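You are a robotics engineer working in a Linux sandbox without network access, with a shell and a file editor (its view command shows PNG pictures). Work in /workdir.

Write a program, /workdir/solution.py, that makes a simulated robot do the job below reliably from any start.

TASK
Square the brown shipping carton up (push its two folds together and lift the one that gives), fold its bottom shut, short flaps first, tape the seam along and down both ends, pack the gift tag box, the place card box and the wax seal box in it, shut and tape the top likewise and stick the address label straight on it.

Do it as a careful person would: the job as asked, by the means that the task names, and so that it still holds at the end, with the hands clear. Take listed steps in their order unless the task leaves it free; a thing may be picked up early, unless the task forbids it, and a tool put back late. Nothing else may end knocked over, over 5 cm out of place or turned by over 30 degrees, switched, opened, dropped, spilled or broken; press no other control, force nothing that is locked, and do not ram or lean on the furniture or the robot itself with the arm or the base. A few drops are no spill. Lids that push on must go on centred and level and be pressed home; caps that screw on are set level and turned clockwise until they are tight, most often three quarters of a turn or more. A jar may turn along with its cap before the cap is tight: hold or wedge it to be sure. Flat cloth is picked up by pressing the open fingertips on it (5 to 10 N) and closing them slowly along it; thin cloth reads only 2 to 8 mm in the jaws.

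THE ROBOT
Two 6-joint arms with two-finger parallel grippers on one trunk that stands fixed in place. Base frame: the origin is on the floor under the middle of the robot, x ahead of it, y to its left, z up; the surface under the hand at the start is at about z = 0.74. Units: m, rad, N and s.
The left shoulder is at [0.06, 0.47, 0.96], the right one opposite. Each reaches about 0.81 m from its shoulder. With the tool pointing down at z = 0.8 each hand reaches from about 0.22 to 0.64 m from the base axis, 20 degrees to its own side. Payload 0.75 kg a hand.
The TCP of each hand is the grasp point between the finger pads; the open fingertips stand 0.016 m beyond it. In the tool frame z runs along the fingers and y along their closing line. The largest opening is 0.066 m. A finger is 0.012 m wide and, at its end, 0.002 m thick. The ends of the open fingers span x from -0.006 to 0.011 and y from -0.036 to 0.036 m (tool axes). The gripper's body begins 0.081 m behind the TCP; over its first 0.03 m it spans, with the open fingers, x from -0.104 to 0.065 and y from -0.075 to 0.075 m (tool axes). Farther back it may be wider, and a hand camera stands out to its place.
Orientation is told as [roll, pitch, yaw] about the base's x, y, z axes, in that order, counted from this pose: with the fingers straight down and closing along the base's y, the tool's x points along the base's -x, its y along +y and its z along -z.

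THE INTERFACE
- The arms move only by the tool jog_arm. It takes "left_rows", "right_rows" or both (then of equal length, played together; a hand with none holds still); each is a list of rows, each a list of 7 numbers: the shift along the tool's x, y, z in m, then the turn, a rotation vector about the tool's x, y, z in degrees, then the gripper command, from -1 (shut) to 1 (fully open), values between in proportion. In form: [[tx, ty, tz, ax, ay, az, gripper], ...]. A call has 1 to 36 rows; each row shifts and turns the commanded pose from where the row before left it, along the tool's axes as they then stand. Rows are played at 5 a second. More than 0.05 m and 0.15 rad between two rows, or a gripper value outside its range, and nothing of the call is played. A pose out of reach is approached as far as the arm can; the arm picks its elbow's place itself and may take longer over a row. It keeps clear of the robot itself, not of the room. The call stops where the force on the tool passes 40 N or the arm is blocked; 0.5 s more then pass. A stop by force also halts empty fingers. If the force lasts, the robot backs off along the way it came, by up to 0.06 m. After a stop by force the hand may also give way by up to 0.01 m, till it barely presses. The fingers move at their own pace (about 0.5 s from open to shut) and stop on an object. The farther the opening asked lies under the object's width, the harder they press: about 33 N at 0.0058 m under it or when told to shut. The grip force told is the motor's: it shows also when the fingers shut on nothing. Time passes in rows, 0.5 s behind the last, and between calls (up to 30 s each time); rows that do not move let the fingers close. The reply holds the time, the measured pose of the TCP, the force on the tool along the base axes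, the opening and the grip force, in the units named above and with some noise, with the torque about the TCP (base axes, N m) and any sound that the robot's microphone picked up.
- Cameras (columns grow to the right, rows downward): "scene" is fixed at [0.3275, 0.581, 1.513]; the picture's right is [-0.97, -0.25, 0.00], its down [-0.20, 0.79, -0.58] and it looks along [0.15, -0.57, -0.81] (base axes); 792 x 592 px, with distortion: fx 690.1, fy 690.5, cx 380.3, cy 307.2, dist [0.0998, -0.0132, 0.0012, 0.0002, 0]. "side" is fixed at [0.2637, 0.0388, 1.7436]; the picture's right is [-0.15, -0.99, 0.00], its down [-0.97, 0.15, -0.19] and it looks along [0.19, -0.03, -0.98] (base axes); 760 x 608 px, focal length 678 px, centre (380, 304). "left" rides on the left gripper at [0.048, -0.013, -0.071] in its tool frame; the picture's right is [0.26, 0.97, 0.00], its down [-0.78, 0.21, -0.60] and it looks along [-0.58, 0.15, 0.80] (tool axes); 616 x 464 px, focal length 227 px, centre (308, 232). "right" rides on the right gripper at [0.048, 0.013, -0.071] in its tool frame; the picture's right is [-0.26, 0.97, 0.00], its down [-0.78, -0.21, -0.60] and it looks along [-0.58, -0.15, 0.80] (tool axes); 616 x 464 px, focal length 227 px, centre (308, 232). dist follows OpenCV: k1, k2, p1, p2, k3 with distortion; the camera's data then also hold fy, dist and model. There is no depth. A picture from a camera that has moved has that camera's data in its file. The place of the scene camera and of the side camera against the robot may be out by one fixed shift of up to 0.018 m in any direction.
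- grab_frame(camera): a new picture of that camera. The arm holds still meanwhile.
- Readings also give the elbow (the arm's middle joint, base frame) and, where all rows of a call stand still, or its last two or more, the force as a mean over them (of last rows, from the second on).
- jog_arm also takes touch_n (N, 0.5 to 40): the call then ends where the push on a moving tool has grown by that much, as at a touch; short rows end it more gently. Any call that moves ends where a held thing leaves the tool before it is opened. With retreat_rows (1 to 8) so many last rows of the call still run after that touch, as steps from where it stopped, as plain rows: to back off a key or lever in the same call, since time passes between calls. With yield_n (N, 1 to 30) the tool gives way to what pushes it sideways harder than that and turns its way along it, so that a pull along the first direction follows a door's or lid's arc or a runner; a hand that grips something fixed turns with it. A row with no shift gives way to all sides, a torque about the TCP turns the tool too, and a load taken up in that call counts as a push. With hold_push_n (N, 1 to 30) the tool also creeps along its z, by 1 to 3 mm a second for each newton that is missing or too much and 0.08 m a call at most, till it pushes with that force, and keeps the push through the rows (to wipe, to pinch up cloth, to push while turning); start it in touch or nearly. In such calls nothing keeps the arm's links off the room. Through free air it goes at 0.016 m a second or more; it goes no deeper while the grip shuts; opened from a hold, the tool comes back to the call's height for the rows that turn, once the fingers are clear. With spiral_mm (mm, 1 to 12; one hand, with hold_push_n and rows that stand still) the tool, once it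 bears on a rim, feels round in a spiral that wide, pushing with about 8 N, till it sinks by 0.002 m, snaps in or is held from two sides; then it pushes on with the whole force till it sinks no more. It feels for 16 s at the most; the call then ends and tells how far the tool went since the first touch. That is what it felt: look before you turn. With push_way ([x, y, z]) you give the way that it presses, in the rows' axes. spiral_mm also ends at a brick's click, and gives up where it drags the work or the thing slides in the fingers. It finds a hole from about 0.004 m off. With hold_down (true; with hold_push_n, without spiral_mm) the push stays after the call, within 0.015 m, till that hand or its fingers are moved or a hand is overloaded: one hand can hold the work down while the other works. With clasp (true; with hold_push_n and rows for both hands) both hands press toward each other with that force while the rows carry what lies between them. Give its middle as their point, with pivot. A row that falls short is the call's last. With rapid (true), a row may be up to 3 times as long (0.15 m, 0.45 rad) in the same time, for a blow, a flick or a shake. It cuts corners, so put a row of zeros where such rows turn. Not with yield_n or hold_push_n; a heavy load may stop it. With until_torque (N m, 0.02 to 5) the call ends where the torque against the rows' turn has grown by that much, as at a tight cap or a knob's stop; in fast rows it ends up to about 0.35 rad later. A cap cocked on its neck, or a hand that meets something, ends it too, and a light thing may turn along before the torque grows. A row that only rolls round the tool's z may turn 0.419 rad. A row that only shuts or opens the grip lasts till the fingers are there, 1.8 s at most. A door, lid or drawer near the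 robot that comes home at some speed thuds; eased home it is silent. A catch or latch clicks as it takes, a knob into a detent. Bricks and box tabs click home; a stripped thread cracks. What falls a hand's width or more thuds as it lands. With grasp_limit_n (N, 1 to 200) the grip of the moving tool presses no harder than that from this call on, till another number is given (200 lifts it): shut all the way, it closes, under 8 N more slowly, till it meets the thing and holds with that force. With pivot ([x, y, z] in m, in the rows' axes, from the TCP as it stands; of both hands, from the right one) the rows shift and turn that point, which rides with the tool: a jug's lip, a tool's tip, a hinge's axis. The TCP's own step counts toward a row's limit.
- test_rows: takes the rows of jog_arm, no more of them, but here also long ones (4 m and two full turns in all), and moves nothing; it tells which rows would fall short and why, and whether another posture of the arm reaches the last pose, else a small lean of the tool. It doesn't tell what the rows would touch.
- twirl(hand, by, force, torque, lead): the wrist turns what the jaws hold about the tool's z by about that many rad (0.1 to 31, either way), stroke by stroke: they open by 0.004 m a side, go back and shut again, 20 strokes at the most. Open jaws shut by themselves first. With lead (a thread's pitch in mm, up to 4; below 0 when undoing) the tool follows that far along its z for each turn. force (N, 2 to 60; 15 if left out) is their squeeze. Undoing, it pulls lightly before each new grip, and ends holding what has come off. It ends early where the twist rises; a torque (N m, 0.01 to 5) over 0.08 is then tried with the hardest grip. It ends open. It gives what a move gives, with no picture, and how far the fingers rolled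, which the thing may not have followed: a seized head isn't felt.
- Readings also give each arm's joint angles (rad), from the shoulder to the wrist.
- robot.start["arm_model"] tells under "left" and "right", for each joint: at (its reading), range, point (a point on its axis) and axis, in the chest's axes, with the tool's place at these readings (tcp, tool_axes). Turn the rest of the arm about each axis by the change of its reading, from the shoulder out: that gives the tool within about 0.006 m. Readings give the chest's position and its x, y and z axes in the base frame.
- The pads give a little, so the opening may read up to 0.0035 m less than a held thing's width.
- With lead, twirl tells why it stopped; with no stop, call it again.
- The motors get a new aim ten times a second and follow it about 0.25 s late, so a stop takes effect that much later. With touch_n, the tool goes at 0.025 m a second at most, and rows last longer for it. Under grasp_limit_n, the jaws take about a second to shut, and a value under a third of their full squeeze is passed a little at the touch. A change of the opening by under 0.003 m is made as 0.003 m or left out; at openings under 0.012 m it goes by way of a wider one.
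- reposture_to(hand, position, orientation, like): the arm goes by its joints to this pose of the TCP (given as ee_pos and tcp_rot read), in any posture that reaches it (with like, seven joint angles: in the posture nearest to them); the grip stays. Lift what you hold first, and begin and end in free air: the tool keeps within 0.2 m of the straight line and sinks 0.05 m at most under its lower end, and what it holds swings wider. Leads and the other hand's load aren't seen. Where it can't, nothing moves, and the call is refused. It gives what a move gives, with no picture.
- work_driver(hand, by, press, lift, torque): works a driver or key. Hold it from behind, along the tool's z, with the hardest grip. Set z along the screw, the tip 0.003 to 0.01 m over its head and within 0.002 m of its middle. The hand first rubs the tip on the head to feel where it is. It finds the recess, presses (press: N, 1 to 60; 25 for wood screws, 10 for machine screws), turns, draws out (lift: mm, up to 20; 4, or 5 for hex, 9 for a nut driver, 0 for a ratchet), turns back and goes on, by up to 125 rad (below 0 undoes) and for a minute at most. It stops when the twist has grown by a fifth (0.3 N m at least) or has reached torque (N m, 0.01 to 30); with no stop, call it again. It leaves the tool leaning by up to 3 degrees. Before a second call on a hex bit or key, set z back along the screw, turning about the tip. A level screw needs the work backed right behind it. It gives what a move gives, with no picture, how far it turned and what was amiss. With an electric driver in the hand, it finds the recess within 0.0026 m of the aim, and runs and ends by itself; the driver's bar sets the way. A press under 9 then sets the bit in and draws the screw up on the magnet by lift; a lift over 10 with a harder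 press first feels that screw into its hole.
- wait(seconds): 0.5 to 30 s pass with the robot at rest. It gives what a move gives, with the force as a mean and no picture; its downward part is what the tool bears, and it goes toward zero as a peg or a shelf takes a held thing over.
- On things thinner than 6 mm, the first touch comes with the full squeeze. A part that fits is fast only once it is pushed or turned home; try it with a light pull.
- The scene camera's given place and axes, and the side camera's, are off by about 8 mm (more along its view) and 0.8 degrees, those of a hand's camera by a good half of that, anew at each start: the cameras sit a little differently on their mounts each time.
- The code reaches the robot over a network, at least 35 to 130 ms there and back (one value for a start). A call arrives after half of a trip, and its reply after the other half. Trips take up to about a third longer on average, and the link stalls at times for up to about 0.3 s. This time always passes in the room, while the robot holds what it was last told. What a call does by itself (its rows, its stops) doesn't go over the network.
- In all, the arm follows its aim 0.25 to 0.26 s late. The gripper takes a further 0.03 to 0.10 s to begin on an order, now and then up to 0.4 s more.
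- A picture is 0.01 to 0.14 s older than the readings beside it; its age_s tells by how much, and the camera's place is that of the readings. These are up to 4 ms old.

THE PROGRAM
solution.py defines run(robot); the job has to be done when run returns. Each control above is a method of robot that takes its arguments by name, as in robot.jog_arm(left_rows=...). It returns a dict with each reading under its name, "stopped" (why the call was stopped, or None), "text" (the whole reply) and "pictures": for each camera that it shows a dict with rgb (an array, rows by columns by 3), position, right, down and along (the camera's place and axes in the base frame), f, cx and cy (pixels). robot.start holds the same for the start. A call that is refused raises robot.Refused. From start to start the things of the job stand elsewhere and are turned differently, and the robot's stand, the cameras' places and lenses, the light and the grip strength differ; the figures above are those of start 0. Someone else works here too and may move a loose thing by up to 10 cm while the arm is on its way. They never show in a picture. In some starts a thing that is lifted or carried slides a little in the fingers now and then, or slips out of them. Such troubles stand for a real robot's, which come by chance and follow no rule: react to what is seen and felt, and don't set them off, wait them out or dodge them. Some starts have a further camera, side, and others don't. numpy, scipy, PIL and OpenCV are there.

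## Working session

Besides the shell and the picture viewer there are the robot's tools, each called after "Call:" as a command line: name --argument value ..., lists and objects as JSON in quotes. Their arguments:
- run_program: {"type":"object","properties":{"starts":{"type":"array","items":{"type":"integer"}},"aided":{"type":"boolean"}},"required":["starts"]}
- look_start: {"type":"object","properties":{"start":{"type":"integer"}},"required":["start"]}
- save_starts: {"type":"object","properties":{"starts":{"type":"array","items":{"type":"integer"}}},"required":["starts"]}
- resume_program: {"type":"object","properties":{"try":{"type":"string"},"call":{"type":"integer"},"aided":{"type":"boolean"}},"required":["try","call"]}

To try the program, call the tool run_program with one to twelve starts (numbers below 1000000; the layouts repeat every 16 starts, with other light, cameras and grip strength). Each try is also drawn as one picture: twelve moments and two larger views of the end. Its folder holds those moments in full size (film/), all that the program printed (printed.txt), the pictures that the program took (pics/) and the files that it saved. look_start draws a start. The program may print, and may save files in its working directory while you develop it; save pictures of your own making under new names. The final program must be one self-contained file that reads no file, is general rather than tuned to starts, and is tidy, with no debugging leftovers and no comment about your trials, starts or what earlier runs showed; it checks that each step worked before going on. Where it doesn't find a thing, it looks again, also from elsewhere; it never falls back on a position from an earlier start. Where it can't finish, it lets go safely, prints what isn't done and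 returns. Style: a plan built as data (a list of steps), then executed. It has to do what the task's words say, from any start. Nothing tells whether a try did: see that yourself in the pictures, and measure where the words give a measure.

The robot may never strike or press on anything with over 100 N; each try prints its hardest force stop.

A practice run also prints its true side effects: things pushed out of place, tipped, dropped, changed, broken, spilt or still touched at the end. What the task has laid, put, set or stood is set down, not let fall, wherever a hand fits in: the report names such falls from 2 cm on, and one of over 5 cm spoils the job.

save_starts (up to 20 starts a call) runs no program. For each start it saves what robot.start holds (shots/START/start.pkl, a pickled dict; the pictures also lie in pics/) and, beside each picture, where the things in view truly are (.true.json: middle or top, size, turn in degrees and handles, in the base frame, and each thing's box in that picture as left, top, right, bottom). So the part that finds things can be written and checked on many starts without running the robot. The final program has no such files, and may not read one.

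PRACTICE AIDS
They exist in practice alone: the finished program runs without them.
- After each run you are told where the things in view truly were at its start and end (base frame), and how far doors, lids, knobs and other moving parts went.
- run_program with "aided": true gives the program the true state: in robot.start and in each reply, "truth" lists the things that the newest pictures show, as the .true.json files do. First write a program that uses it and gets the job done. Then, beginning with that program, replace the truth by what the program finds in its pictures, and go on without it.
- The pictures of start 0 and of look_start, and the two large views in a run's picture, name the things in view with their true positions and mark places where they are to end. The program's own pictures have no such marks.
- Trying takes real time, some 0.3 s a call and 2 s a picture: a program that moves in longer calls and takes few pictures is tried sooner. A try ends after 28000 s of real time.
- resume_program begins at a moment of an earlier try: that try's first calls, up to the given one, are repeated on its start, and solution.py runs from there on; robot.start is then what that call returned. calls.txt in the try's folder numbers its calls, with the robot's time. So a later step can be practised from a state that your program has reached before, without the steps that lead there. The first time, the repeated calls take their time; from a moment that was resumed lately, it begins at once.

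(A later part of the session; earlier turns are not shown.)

```bash
cd /workdir && cat src/f_cell.py src/y_plan.py src/z_dev.py
```

```text
# ---------------------------------------------------------------- getting about

SEEN, SURE = 0.42, 0.68                                 # shares of an outline that show a thing, and that leave no doubt


def slant(toward, degrees):
    """The direction that leans so far from straight down."""
    return np.asarray(toward) * np.sin(rad(degrees)) - EZ * np.cos(rad(degrees))


def outward(arm, point):
    """The level direction from an arm's shoulder to a point."""
    return unit((point - shoulder(arm.hand)) * (1, 1, 0))


def pressing(point, normal, R, finger=0.0):
    """The pose in which the shut fingertips, or the one so far along y, just touch a face at that point."""
    return tips_at(point + normal * (np.abs(normal @ R)[:2] @ (0.005, 0.0015 if finger else 0.003)) - finger * R[:, 1], R)


def backed(pose, by):
    """The pose drawn back along the fingers."""
    return pose + -by * pose.R[:, 2]


def eased(path):
    """The poses without their pushes."""
    return [pose.pushing(np.zeros(3)) for pose in path]


def joint_route(start, end, first, last):
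    """A route of the joints on which the arm is raised so far at first and at last. Rows can't take the wrist through its
    straight pose, so the middle leg is a hop over that, or else has no length."""
    a, b = start - first * np.eye(6)[1], end - last * np.eye(6)[1]
    crossing = a[4] * b[4] < 0
    middle, hop = a + (a[4] / (a[4] - b[4]) if crossing else 0.5) * (b - a), 0.15 * crossing * np.sign(a[4]) * np.eye(6)[4]
    return [start, a, middle + hop, middle - hop, b, end]


class Way:
    """Of several paths of poses for an arm, the one that it follows with the most ease, and its posture at the start."""

    def __init__(self, arm, paths, obstacles=(), enough=0.3):
        self.arm, self.path, self.q, self.ease, self.choice = arm, None, None, -np.inf, None
        for k, path in enumerate(paths):
            for q in arm.postures(path[0], arm.aim):
                track = arm.trace(path, q)
                if track is None:
                    continue
                ease = min(enough, *arm.ease(np.array(track))) - 0.003 * np.abs(q - arm.aim).sum() - 0.04 * k / len(paths)
                if obstacles and ease > self.ease:
                    ease += 20 * min(0, *(clearance(arm_blocks(arm, q), obstacles) - 0.008 for q in track))
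                if ease > self.ease:
                    self.path, self.q, self.ease, self.choice = path, q, ease, k


class Cell(Rig):
    """The rig, and what is known of the things on the table."""

    def __init__(self, robot):
        super().__init__(robot)
        self.things, self.doubted = {}, set()

    @property
    def carton(self):
        return self.things["carton"]

    @property
    def edge(self):
        """Where the table begins, a little before the mat."""
        return self.mat[0] - 0.235

    @property
    def table(self):
        return [span((self.edge - 0.02, 1), (-1, 1), (0.5, TABLE))]

    def obstacles(self, *but):
        """The blocks of the robot's body, the leaflet behind the mat and the things that lie about, but for those named."""
        x, y, _ = self.mat
        but += (self.left.carried, self.right.carried)
        body = placed(Pose((self.left.error[6:9] + self.right.error[6:9]) / 2), [span((-0.2, 0.18), (-0.6, 0.6), (0.5, 0.83))])
        blocks = body + [span((x + 0.245, x + 0.5), (y - 0.25, y + 0.25), (0.7, 1.0))]
        return blocks + [block for name, thing in self.things.items() if name not in but for block in thing.blocks()]

    def travel(self, goals):
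        """Goes through free air to joint readings ({arm: q}), with the arms raised on the way as far as is needed."""
        fixed = self.obstacles() + self.table

        def room(qs):
            left, right = (arm_blocks(arm, qs.get(arm, arm.aim)) for arm in (self.left, self.right))
            moving = (left if self.left in goals else []) + (right if self.right in goals else [])
            return min(clearance(moving, fixed), clearance(left, right))

        def least_room(routes):
            return min(room({arm: route[k] + (route[k + 1] - route[k]) * t for arm, route in routes.items()})
                       for k, count in enumerate((3, 6, 1, 6, 3)) for t in (np.arange(count) + 0.5) / count)

        need, tried = min(0.03, room({}), room(goals)) - 0.003, []
        for raised in ((0, 0), (0, 0.2), (0.2, 0), (0.2, 0.2), (0.2, 0.45), (0.45, 0.2), (0.45, 0.45), (0.7, 0.7)):
            routes = {arm: joint_route(arm.aim, q, *raised) for arm, q in goals.items()}
            tried.append((least_room(routes), routes))
            if tried[-1][0] >= need:
                break
        least, routes = max(tried, key=lambda t: t[0])
        if least < min(0, need):
            raise Trouble("there is no clear way for the arms")
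        hopping = [arm for arm, route in routes.items() if route[2][4] != route[3][4]]
        if hopping:
            self.swing({arm: route[1:3] for arm, route in routes.items()})
        for arm in hopping:
            self.sync(arm, routes[arm][3])
        self.swing({arm: route[4:] if hopping else [route[1], route[2], route[4], route[5]] for arm, route in routes.items()})

    def begin(self, *ways):
        """Takes the arms to the start of their ways and on to the second pose, where they settle."""
        if any(way.path is None for way in ways):
            raise Trouble("the work is out of reach")
        self.travel({way.arm: way.q for way in ways})
        self.move({way.arm: way.path[1] for way in ways})
        self.settle(*(way.arm for way in ways))

    def approach(self, name, *ways):
        """Begins the ways to a thing, looks at it once more, and shifts them to where it is now."""
        known = self.things[name]
        self.begin(*ways)
        thing, support = self.spot(self.views(), [known])
        distance, turn = known.level.gap(thing.level)
        if support >= SEEN:
            self.things[name] = thing
        if support < SEEN or distance > 0.015 or turn > 0.15:
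            self.move({way.arm: way.path[0] for way in ways})
            raise Trouble(f"the {name} is not where it was")
        for way in ways:
            way.path = [(thing.level @ known.level.inv() @ pose).pushing(pose.push) for pose in way.path]

    def watch(self, middle, spread=0.0, back=0.25):
        """Takes the hands, clear over everything, to where their cameras see a place, or one to either side of it."""
        goals = {}
        for arm in self.arms.values():
            place, foot = middle + arm.side * spread * EY, shoulder(arm.hand) * (1, 1, 0)
            toward = outward(arm, place)
            out = (place - foot) @ toward - back
            height = TABLE + (0.39 if arm.carried else 0.31)
            pose = tips_at(foot + np.clip(out, 0.24, 0.42) * toward + height * EZ, aim(slant(toward, 24), -toward))
            goals[arm] = arm.postures(pose, vec(0, 0, 0, 0, 1.3, 0))[0] if out < 0.55 else parked(arm)
        self.travel(goals)
        for arm in goals:
            if arm.adrift:
                self.sync(arm, arm.aim)

    def views(self, *names):
        """New pictures, of all cameras if none is named, in which the arms are marked."""
        solids = corners([(pose, half + 0.003) for arm in self.arms.values() for pose, half in arm_blocks(arm, arm.q)])
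        views = [self.look(name) for name in names or (*self.fixed, *SIDE)]
        for view in views:
            view.hide(solids)
        return views

    def spot(self, views, guesses, within=0.13):
        """The best fit of a thing in any of the guessed states, where it was or within that distance, and its support."""
        best = max((guess.fitted(views, WIDE) for guess in guesses), key=lambda fit: fit[1])
        if best[1] < SURE:
            x, y = guesses[0].x[:2]
            places = table_grid(np.arange(max(x - within, self.edge), min(x + within, self.mat[0] + 0.3), 0.02),
                                np.arange(max(y - within, -0.72), min(y + within, 0.72), 0.02), TABLE).reshape(-1, 3)
            best = max(best, find(views, guesses, places), key=lambda fit: fit[1])
        return best

    def locate(self, *guesses, views=None):
        """Finds a thing in one of the guessed states, looking from several places if need be."""
        name, place, best = guesses[0].name, guesses[0].level.p, (None, 0)
        for lookout in [None] * bool(views) + [(place,), (self.mat, 0.0, 0.45), (self.mat, 0.3), (place, 0.0, 0.12)]:
            if lookout:
                self.watch(*lookout)
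                views = self.views()
            best = max(best, self.spot(views, guesses, 1.0), key=lambda fit: fit[1])
            if best[1] >= SEEN + 0.1:
                break
        if best[1] < SEEN:
            raise Trouble(f"the {name} is not to be seen")
        self.things[name] = best[0]
        self.doubted.discard(name)
        return best[0]

    def known(self, name, *states):
        """A thing as it was last seen. After any trouble it is looked for anew, also in these other states."""
        return self.locate(self.things[name], *states) if name in self.doubted else self.things[name]

    def pinch(self, *arms):
        for arm in arms:
            arm.grip, arm.pinching = -1.0, True
        self.stay(arms, 3)

    def release(self, arms, opening):
        for arm in arms:
            arm.grip, arm.pinching = grip_for(opening), False
            self.carry(arm, None)
        self.stay(arms, 3, grasp_limit_n=200)

    def carry(self, arm, name, hold=Pose()):
        """Notes that an arm holds a thing, or nothing; hold is the pose of the TCP in the thing's frame."""
        kind = KINDS.get(name, NOTHING)
        arm.carried, arm.hold, arm.held = name, hold, placed(hold.inv(), kind.blocks)
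        arm.load, arm.point = (kind.mass, hold.inv().p), hold.inv()(ROLLER) if kind is GUN else TIP

    def check_hold(self, arm):
        """Looks how the thing that an arm carries lies in its fingers."""
        name, arm.held, closing = arm.carried, [], np.abs(arm.hold.R[:, 1])
        spread = np.r_[0.006 - 0.0045 * closing, 0.012 + 0.07 * closing]
        thing, support = Thing(name, arm.pose @ arm.hold.inv()).fitted(self.views(), WIDE, spread)
        self.carry(arm, name, thing.pose.inv() @ arm.pose if support >= SEEN else arm.hold)
        if abs(arm.opening - KINDS[name].width) > 0.008:
            raise Trouble(f"the {name} is not in the fingers as it should be")

    def recover(self):
        """After trouble: lets the carton go, notes what has been lost, and draws the hands back from the work."""
        self.doubted = set(self.things)
        for arm in self.arms.values():
            if arm.pinching or (arm.carried and arm.opening < KINDS[arm.carried].width - 0.01):
                self.release([arm], 0.03)
            self.carry(arm, arm.carried, arm.hold)
            arm.push = np.zeros(3)
        for arm in sorted(self.arms.values(), key=lambda arm: not arm.carried):
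            if self.things and clearance(arm_blocks(arm, arm.q), self.obstacles() + self.table) < 0.02:
                back = backed(arm.pose, 0.04) + 0.005 * EZ
                with suppress(Trouble):
                    self.move({arm: back}, 0.08)
                    self.move({arm: back + (0.07 * EZ - 0.02 * outward(arm, back.p))})


def survey(cell):
    """Finds all the things. The board lies under the boxes, turned as they are."""
    views = cell.views(*cell.fixed)
    cell.watch(cell.mat, 0.25)
    views += cell.views(*SIDE)
    for name in ("tape gun", "label feeder", *BOXES):
        cell.locate(Thing(name).at(np.r_[cell.mat[:2], 0]), views=views)
    cell.locate(Carton("lying", np.r_[cell.mat[:2], -SQUARE, rad(2)]), views=views)
    boxes = np.array([cell.things[name].x for name in BOXES])
    cell.things["board"] = Thing("board").at(np.r_[boxes[:, :2].mean(0), np.angle(np.exp(4j * boxes[:, 2]).sum()) / 4])
# ---------------------------------------------------------------- the job

PLAN = [
    ("set the cameras and the arms against the mat", calibrate),
    ("find the things", survey),
    ("lift the flat carton's fold", lift_fold),
    ("square the carton up", bend_square),
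    ("stand it with its bottom up", roll_up, "upturned"),
    ("fold the bottom's short flaps", fold_short_flaps),
    ("fold the bottom's long flaps", fold_long_flaps),
    ("tape the bottom", tape_seam),
    ("tip the carton over", tip_over),
    ("stand it upright", roll_up, "upright"),
    *((f"pack the {name}", pack, name) for name in BOXES),
    ("fold the top's short flaps", fold_short_flaps),
    ("fold the top's long flaps", fold_long_flaps),
    ("tape the top", tape_seam),
    ("stick the address label on", stick_label),
]
TRIES = 4


def attempt(cell, text, step, *arguments):
    """Carries a step out, anew after any trouble. Returns whether it came off."""
    for _ in range(TRIES):
        try:
            step(cell, *arguments)
            return True
        except (Trouble, cell.robot.Refused) as trouble:
            print(f"Trying to {text}: {trouble}")
            with suppress(Trouble, cell.robot.Refused):
                cell.recover()
    return False


def leave(cell):
    """Sets down what is still carried, and takes the hands clear."""
    for arm in cell.arms.values():
        if arm.carried in cell.things:
            put_back(cell, arm)
    if cell.things:
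        cell.travel({arm: parked(arm) for arm in cell.arms.values()})


def run(robot):
    cell = Cell(robot)
    failed = next((k for k, step in enumerate(PLAN) if not attempt(cell, *step)), None)
    attempt(cell, "take the hands clear", leave)
    print("The job is done." if failed is None else "Not done: " + "; ".join(text for text, *_ in PLAN[failed:]) + ".")
# ---- dev harness
import os, sys, pickle, time
np.set_printoptions(precision=4, suppress=True, linewidth=200)
LOG=[]; TRUTH={}; NCALL=[0]
def short(n): return n.replace('brown shipping carton','C').replace(' ','_')
class Spy:
    def __init__(s,robot): s._r=robot; s.start=robot.start; s.Refused=robot.Refused; s.rig=None; s.note(robot.start)
    def note(s,rep):
        for t in rep.get('truth',[]): TRUTH[short(t['name'])]=dict(t,call=NCALL[0])
    def __getattr__(s,name):
        def f(**kw):
            rep=getattr(s._r,name)(**kw); NCALL[0]+=1; s.note(rep)
            if rep['stopped']: print(f'[{NCALL[0]}] STOP',rep['stopped'][:110])
            extra=[l for l in rep['text'].split('\n') if not l.startswith(('stops so far','t:','left_','right_','chest','left joints','right joints','stopped','taken'))]
            if extra: print(f'[{NCALL[0]}]   >>',extra)
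            LOG.append(dict(n=NCALL[0],name=name,state=state(s.rig) if s.rig else None,kw={k:v for k,v in kw.items() if not k.endswith('_rows')},hands=[k[:-5] for k in kw if k.endswith('_rows')],
                rep={k:v for k,v in rep.items() if k!='pictures'},
                cams={k:{a:b for a,b in c.items() if a!='rgb'} for k,c in rep.get('pictures',{}).items()},
                arms={h:dict(aim=a.aim.copy(),trend=a.trend.copy(),bias=a.bias.copy(),cmd=(a.command.p,a.command.R),err=a.error.copy(),load=a.load,push=a.push.copy()) for h,a in s.rig.arms.items()} if s.rig else None))
            for k,c in rep.get('pictures',{}).items():
                os.makedirs('im',exist_ok=True); cv2.imwrite(f'im/{NCALL[0]:03d}_{k}.png',np.asarray(c['rgb'])[...,::-1])
            return rep
        return f
def plain(o):
    if isinstance(o,Arm): return {'@':'ArmRef','hand':o.hand}
    if type(o).__name__ in globals() and hasattr(o,'__dict__'): return {'@':type(o).__name__,**{k:plain(v) for k,v in o.__dict__.items()}}
    if isinstance(o,dict): return {k:plain(v) for k,v in o.items()}
    if isinstance(o,(list,tuple)): return type(o)(plain(v) for v in o)
    return o
def unplain(o,rig=None):
    if isinstance(o,dict):
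        if o.get('@')=='ArmRef': return rig.arms[o['hand']]
        if '@' in o:
            x=object.__new__(globals()[o['@']]); x.__dict__.update({k:unplain(v,rig) for k,v in o.items() if k!='@'}); return x
        return {k:unplain(v,rig) for k,v in o.items()}
    if isinstance(o,(list,tuple)): return type(o)(unplain(v,rig) for v in o)
    return o
def state(rig):
    return pickle.loads(pickle.dumps(dict(n=NCALL[0],truth=TRUTH,arms={h:plain(a.__dict__) for h,a in rig.arms.items()},rig=plain({k:v for k,v in rig.__dict__.items() if k not in('robot','reply','arms','left','right')}))))
def checkpoint(rig,name):
    pickle.dump(state(rig),open(f'ck_{name}.pkl','wb')); print(f'== checkpoint {name} call {NCALL[0]} t={rig.reply.get("t")}')
def restore(robot,path):
    if isinstance(path,tuple):
        import glob
        d=glob.glob(f'/workdir/runs/{path[0]:03d}_'+(f'start{path[2]}' if len(path)>2 else '*'))[0]; e=[e for e in pickle.load(open(d+'/log.pkl','rb')) if e['n']==path[1]][0]
        st=e.get('state')
        if st is None:
            st=pickle.load(open(sorted(glob.glob(d+'/ck_*.pkl'))[0],'rb')); st['n']=e['n']
            for h,a in e['arms'].items(): st['arms'][h].update(aim=a['aim'],trend=a['trend'],bias=a['bias'],command=plain(Pose(*a['cmd'])),push=a['push'],load=a['load'])
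    else: st=pickle.load(open(path,'rb'))
    rig=object.__new__(Cell); rig.things={}; rig.doubted=set(); rig.robot=robot; rig.arms={}; rig.reply=robot.start if robot else {}
    for h,d in st['arms'].items():
        a=object.__new__(Arm); a.point=TIP; a.held=[]; a.adrift=a.pinching=False; a.carried=a.grasp=None; a.hold=Pose(); a.__dict__.update(unplain(d)); rig.arms[h]=a
    rig.left,rig.right=rig.arms['left'],rig.arms['right']; rig.__dict__.update(unplain(st['rig'],rig)); NCALL[0]=st['n']; TRUTH.update(st['truth'])
    if robot and 'left_ee_pos' in robot.start and robot.start.get('t'):
        for a in rig.arms.values(): a.read(robot.start)
    return rig
def say(rig,tag,*arms):
    for a in arms or rig.arms.values():
        p,g=a.pose,a.goal
        print(f"[{NCALL[0]} t={rig.reply['t']}] {tag} {a.hand[0]} tip{np.round(p(TIP),3)} e{np.round((p(TIP)-g(TIP))*1e3,1)} r{np.round(deg(rotvec(p.R@g.R.T)),1)} F{a.force} gap{a.opening}")
def tcarton(tag=''):
    c=TRUTH.get('C_inside'); n=max(v['call'] for v in TRUTH.values())
    print('   ',tag,c['top'],c['yaw'],' '.join(f"{k[2:].replace('_flap','').replace('_bottom','B').replace('_top','T').replace('_wall','W')}={v['now']:.0f}" for k,v in sorted(TRUTH.items()) if 'now' in v and v['call']>=n-1))
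def draw(view,blocks,col=(255,0,0),k=1,im=None):
    if im is None: im=cv2.resize(view.rgb[...,::-1],None,fx=k,fy=k,interpolation=cv2.INTER_CUBIC)
    for pose,half in blocks:
        P=pose(CORNERS*half)
        if view.depth(P).min()<0.005: continue
        uv=np.int32(((view.project(P)+0.5)*k-0.5)*16)
        for i in range(8):
            for j in range(i):
                if np.sum(CORNERS[i]!=CORNERS[j])==1: cv2.line(im,tuple(uv[i]),tuple(uv[j]),col,1,cv2.LINE_AA,4)
    return im
def crop(view,im,centre,size,k=1,out=480):
    uv=(view.project(centre)+0.5)*k; r=size/2*view.f[0]/view.depth(centre)*k
    M=np.array([[out/2/r,0,out/2-uv[0]*out/2/r],[0,out/2/r,out/2-uv[1]*out/2/r]])
    return cv2.warpAffine(im,M,(out,out),flags=cv2.INTER_CUBIC)
def snap(rig,*names):
    return [rig.look(n) for n in names or rig.fixed]
def runplan(cell,first=0,last=99,tries=2):
    for k,(text,step,*args) in enumerate(PLAN):
        if not first<=k<=last: continue
        print(f'--- {k} {text} [call {NCALL[0]} t={cell.reply.get("t")}]'); pickle.dump(state(cell),open(f'ck_{k}.pkl','wb'))
        for n in range(tries):
            try: step(cell,*args); break
            except (Trouble,cell.robot.Refused) as e:
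                import traceback; print(f'[{NCALL[0]}] TROUBLE {e} @'+'<'.join(f'{f.name}:{f.lineno}' for f in traceback.extract_tb(sys.exc_info()[2])[:0:-1][:4]))
                if n==tries-1: return False
                with suppress(Trouble,cell.robot.Refused): cell.recover()
    print(f'--- end [call {NCALL[0]} t={cell.reply.get("t")}]'); pickle.dump(state(cell),open(f'ck_end.pkl','wb'))
    if last>=99: leave(cell)
    return True
def brief(t): return cs(t) if isinstance(t,Carton) else f'{t.name} {np.round(t.pose.p,4)} {deg(t.x[2]):.1f}'
def logged(owner,name,f):
    g=getattr(owner,name) if owner else globals()[name]
    def h(*a,**k):
        r=g(*a,**k); print(f'[{NCALL[0]}]   {name}',f(r,*a)); return r
    setattr(owner,name,h) if owner else globals().__setitem__(name,h)
def trace_on():
    logged(Cell,'spot',lambda r,c,v,g,*a: f'{brief(r[0])} s={r[1]:.2f} d={np.round((r[0].x[:2]-g[0].x[:2])*1e3)}')
    logged(Cell,'check_hold',lambda r,c,a: f'{np.round(a.hold.p,4)} {np.round(deg(rotvec(a.hold.R@(GUN_HOLD if a.carried=="tape gun" else box_hold(a.carried)).R.T)),1)} gap {a.opening}')
    logged(None,'best_site',lambda r,*a: f'{np.round(r[0].x[:2],3)} {deg(r[0].x[2]):.0f} gain {r[1]:.1f}')
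    logged(None,'tape_shares',lambda r,*a: np.round(r,2)); logged(None,"seen_inside",lambda r,*a: r)
    logged(None,'gun_legs',lambda r,*a: f'askew {r[1]:.1f}')
def run(robot):
    sys.stdout=open('out.txt','w',buffering=1)
    spy=Spy(robot)
    rig=restore(spy,RESUME) if RESUME else Cell(spy)
    spy.rig=rig
    try: main(rig)
    except Exception as e:
        import traceback; traceback.print_exc(file=sys.stdout)
    finally: pickle.dump(LOG,open('log.pkl','wb'))
RESUME=None
def ortho(view,origin,a,b,ra,rb,k=3000,grid=0.01):
    A=np.arange(ra[0],ra[1],1/k); B=np.arange(rb[1],rb[0],-1/k)
    P=origin+A[None,:,None]*a+B[:,None,None]*b
    uv=view.project(P).astype(np.float32); im=cv2.remap(np.ascontiguousarray(view.rgb[...,::-1]),uv[...,0],uv[...,1],cv2.INTER_CUBIC)
    if grid:
        ov=im.copy()
        for t in np.arange(np.ceil(ra[0]/grid),ra[1]/grid):
            x=int((t*grid-ra[0])*k); cv2.line(ov,(x,0),(x,im.shape[0]),(255,0,0) if t%5 else (0,0,255),1)
            if t%2==0: cv2.putText(im,f'{t*grid*1000:.0f}',(x-12,12),0,0.4,(0,0,255)); cv2.putText(ov,f'{t*grid*1000:.0f}',(x-12,12),0,0.4,(0,0,255))
        for t in np.arange(np.ceil(rb[0]/grid),rb[1]/grid):
            y=int((rb[1]-t*grid)*k); cv2.line(ov,(0,y),(im.shape[1],y),(255,0,0) if t%5 else (0,0,255),1)
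            if t%2==0: cv2.putText(im,f'{t*grid*1000:.0f}',(0,y+4),0,0.4,(0,0,255)); cv2.putText(ov,f'{t*grid*1000:.0f}',(0,y+4),0,0.4,(0,0,255))
        im=cv2.addWeighted(im,0.7,ov,0.3,0)
    return im

SHOTS=[]
def shot(rig,name,centre,size=0.2,tag='',out=380,flip=False):
    v=rig.look(name); im=crop(v,np.ascontiguousarray(v.rgb[...,::-1]),np.asarray(centre,float),size,1,out)
    if flip: im=np.ascontiguousarray(im[::-1,::-1])
    cv2.putText(im,f'{NCALL[0]} {tag}',(4,16),0,0.5,(0,0,255),2); SHOTS.append(im)
    S=SHOTS+[np.zeros_like(im)]*(-len(SHOTS)%4); cv2.imwrite('shots.png',np.vstack([np.hstack(S[i:i+4]) for i in range(0,len(S),4)])); return v
def lying(x): return level(x)+CARD*EZ
def tilt(d,t): return d*np.sin(rad(t))-EZ*np.cos(rad(t))
def show(views,blocks,centre,size=0.45,tag='',out=380):
    for v in views:
        im=crop(v,draw(v,blocks,k=2),np.asarray(centre,float),size,2,out)
        cv2.putText(im,f'{NCALL[0]} {tag}',(4,16),0,0.5,(0,0,255),2); SHOTS.append(im)
    S=SHOTS+[np.zeros_like(im)]*(-len(SHOTS)%4); cv2.imwrite('shots.png',np.vstack([np.hstack(S[i:i+4]) for i in range(0,len(S),4)]))
def cs(c): return f'{c.stance} {np.round(c.x[:2],4)} {np.round(deg(c.x[2:]),1)}'
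def keep(views,name): pickle.dump([plain({k:v for k,v in dict(name=w.name,rgb=w.rgb,f=w.f,c=w.c,dist=w.dist,pose=w.pose,white=w.white).items()}) for w in views],open(f'views_{name}.pkl','wb'))
def kept(path):
    out=[]
    for d in unplain(pickle.load(open(path,'rb'))): out.append(View(d['name'],dict(rgb=d['rgb'],f=d['f'][0],fy=d['f'][1],cx=d['c'][0],cy=d['c'][1],dist=d['dist']),d['pose'],d['white']))
    return out

def gun_err(cell,tag,c=None,off=vec(0.0055,-0.003,0)):
    g=TRUTH['red_tape_gun']; L=cell.left; P=L.pose@GUN_HOLD.inv(); c=c or cell.carton
    h=vec(*g['handles'][0])-g['centre']; a=lambda v: deg(np.arctan2(v[2],-v@c.u)); d=a(h)-a(P.R@vec(-0.0934,-0.0173,0))
    roller=vec(*g['centre'])+off+P.R@rot(-rad(d)*EZ)@vec(0.1375,-0.0505,0); loc=lambda p: np.round(c.level.R.T@(p-c.top)*1e3).astype(int)
    print(f'[{NCALL[0]}] {tag} lean',round(a(-P.R[:,0])),'+',round(d,1),'roller',loc(P(ROLLER)),loc(roller),'skew',round(g['yaw']-deg(c.x[2])),'F',np.round(c.level.R.T@L.force),'gap',L.opening,'C',TRUTH['C']['centre'][:2],TRUTH['C']['yaw'])
def qs(q): return np.round(deg(q)).astype(int)
```

```bash
cd /workdir; cat runs/077_start6/printed.txt; cat runs/075_start6/printed.txt
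```

```text
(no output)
```

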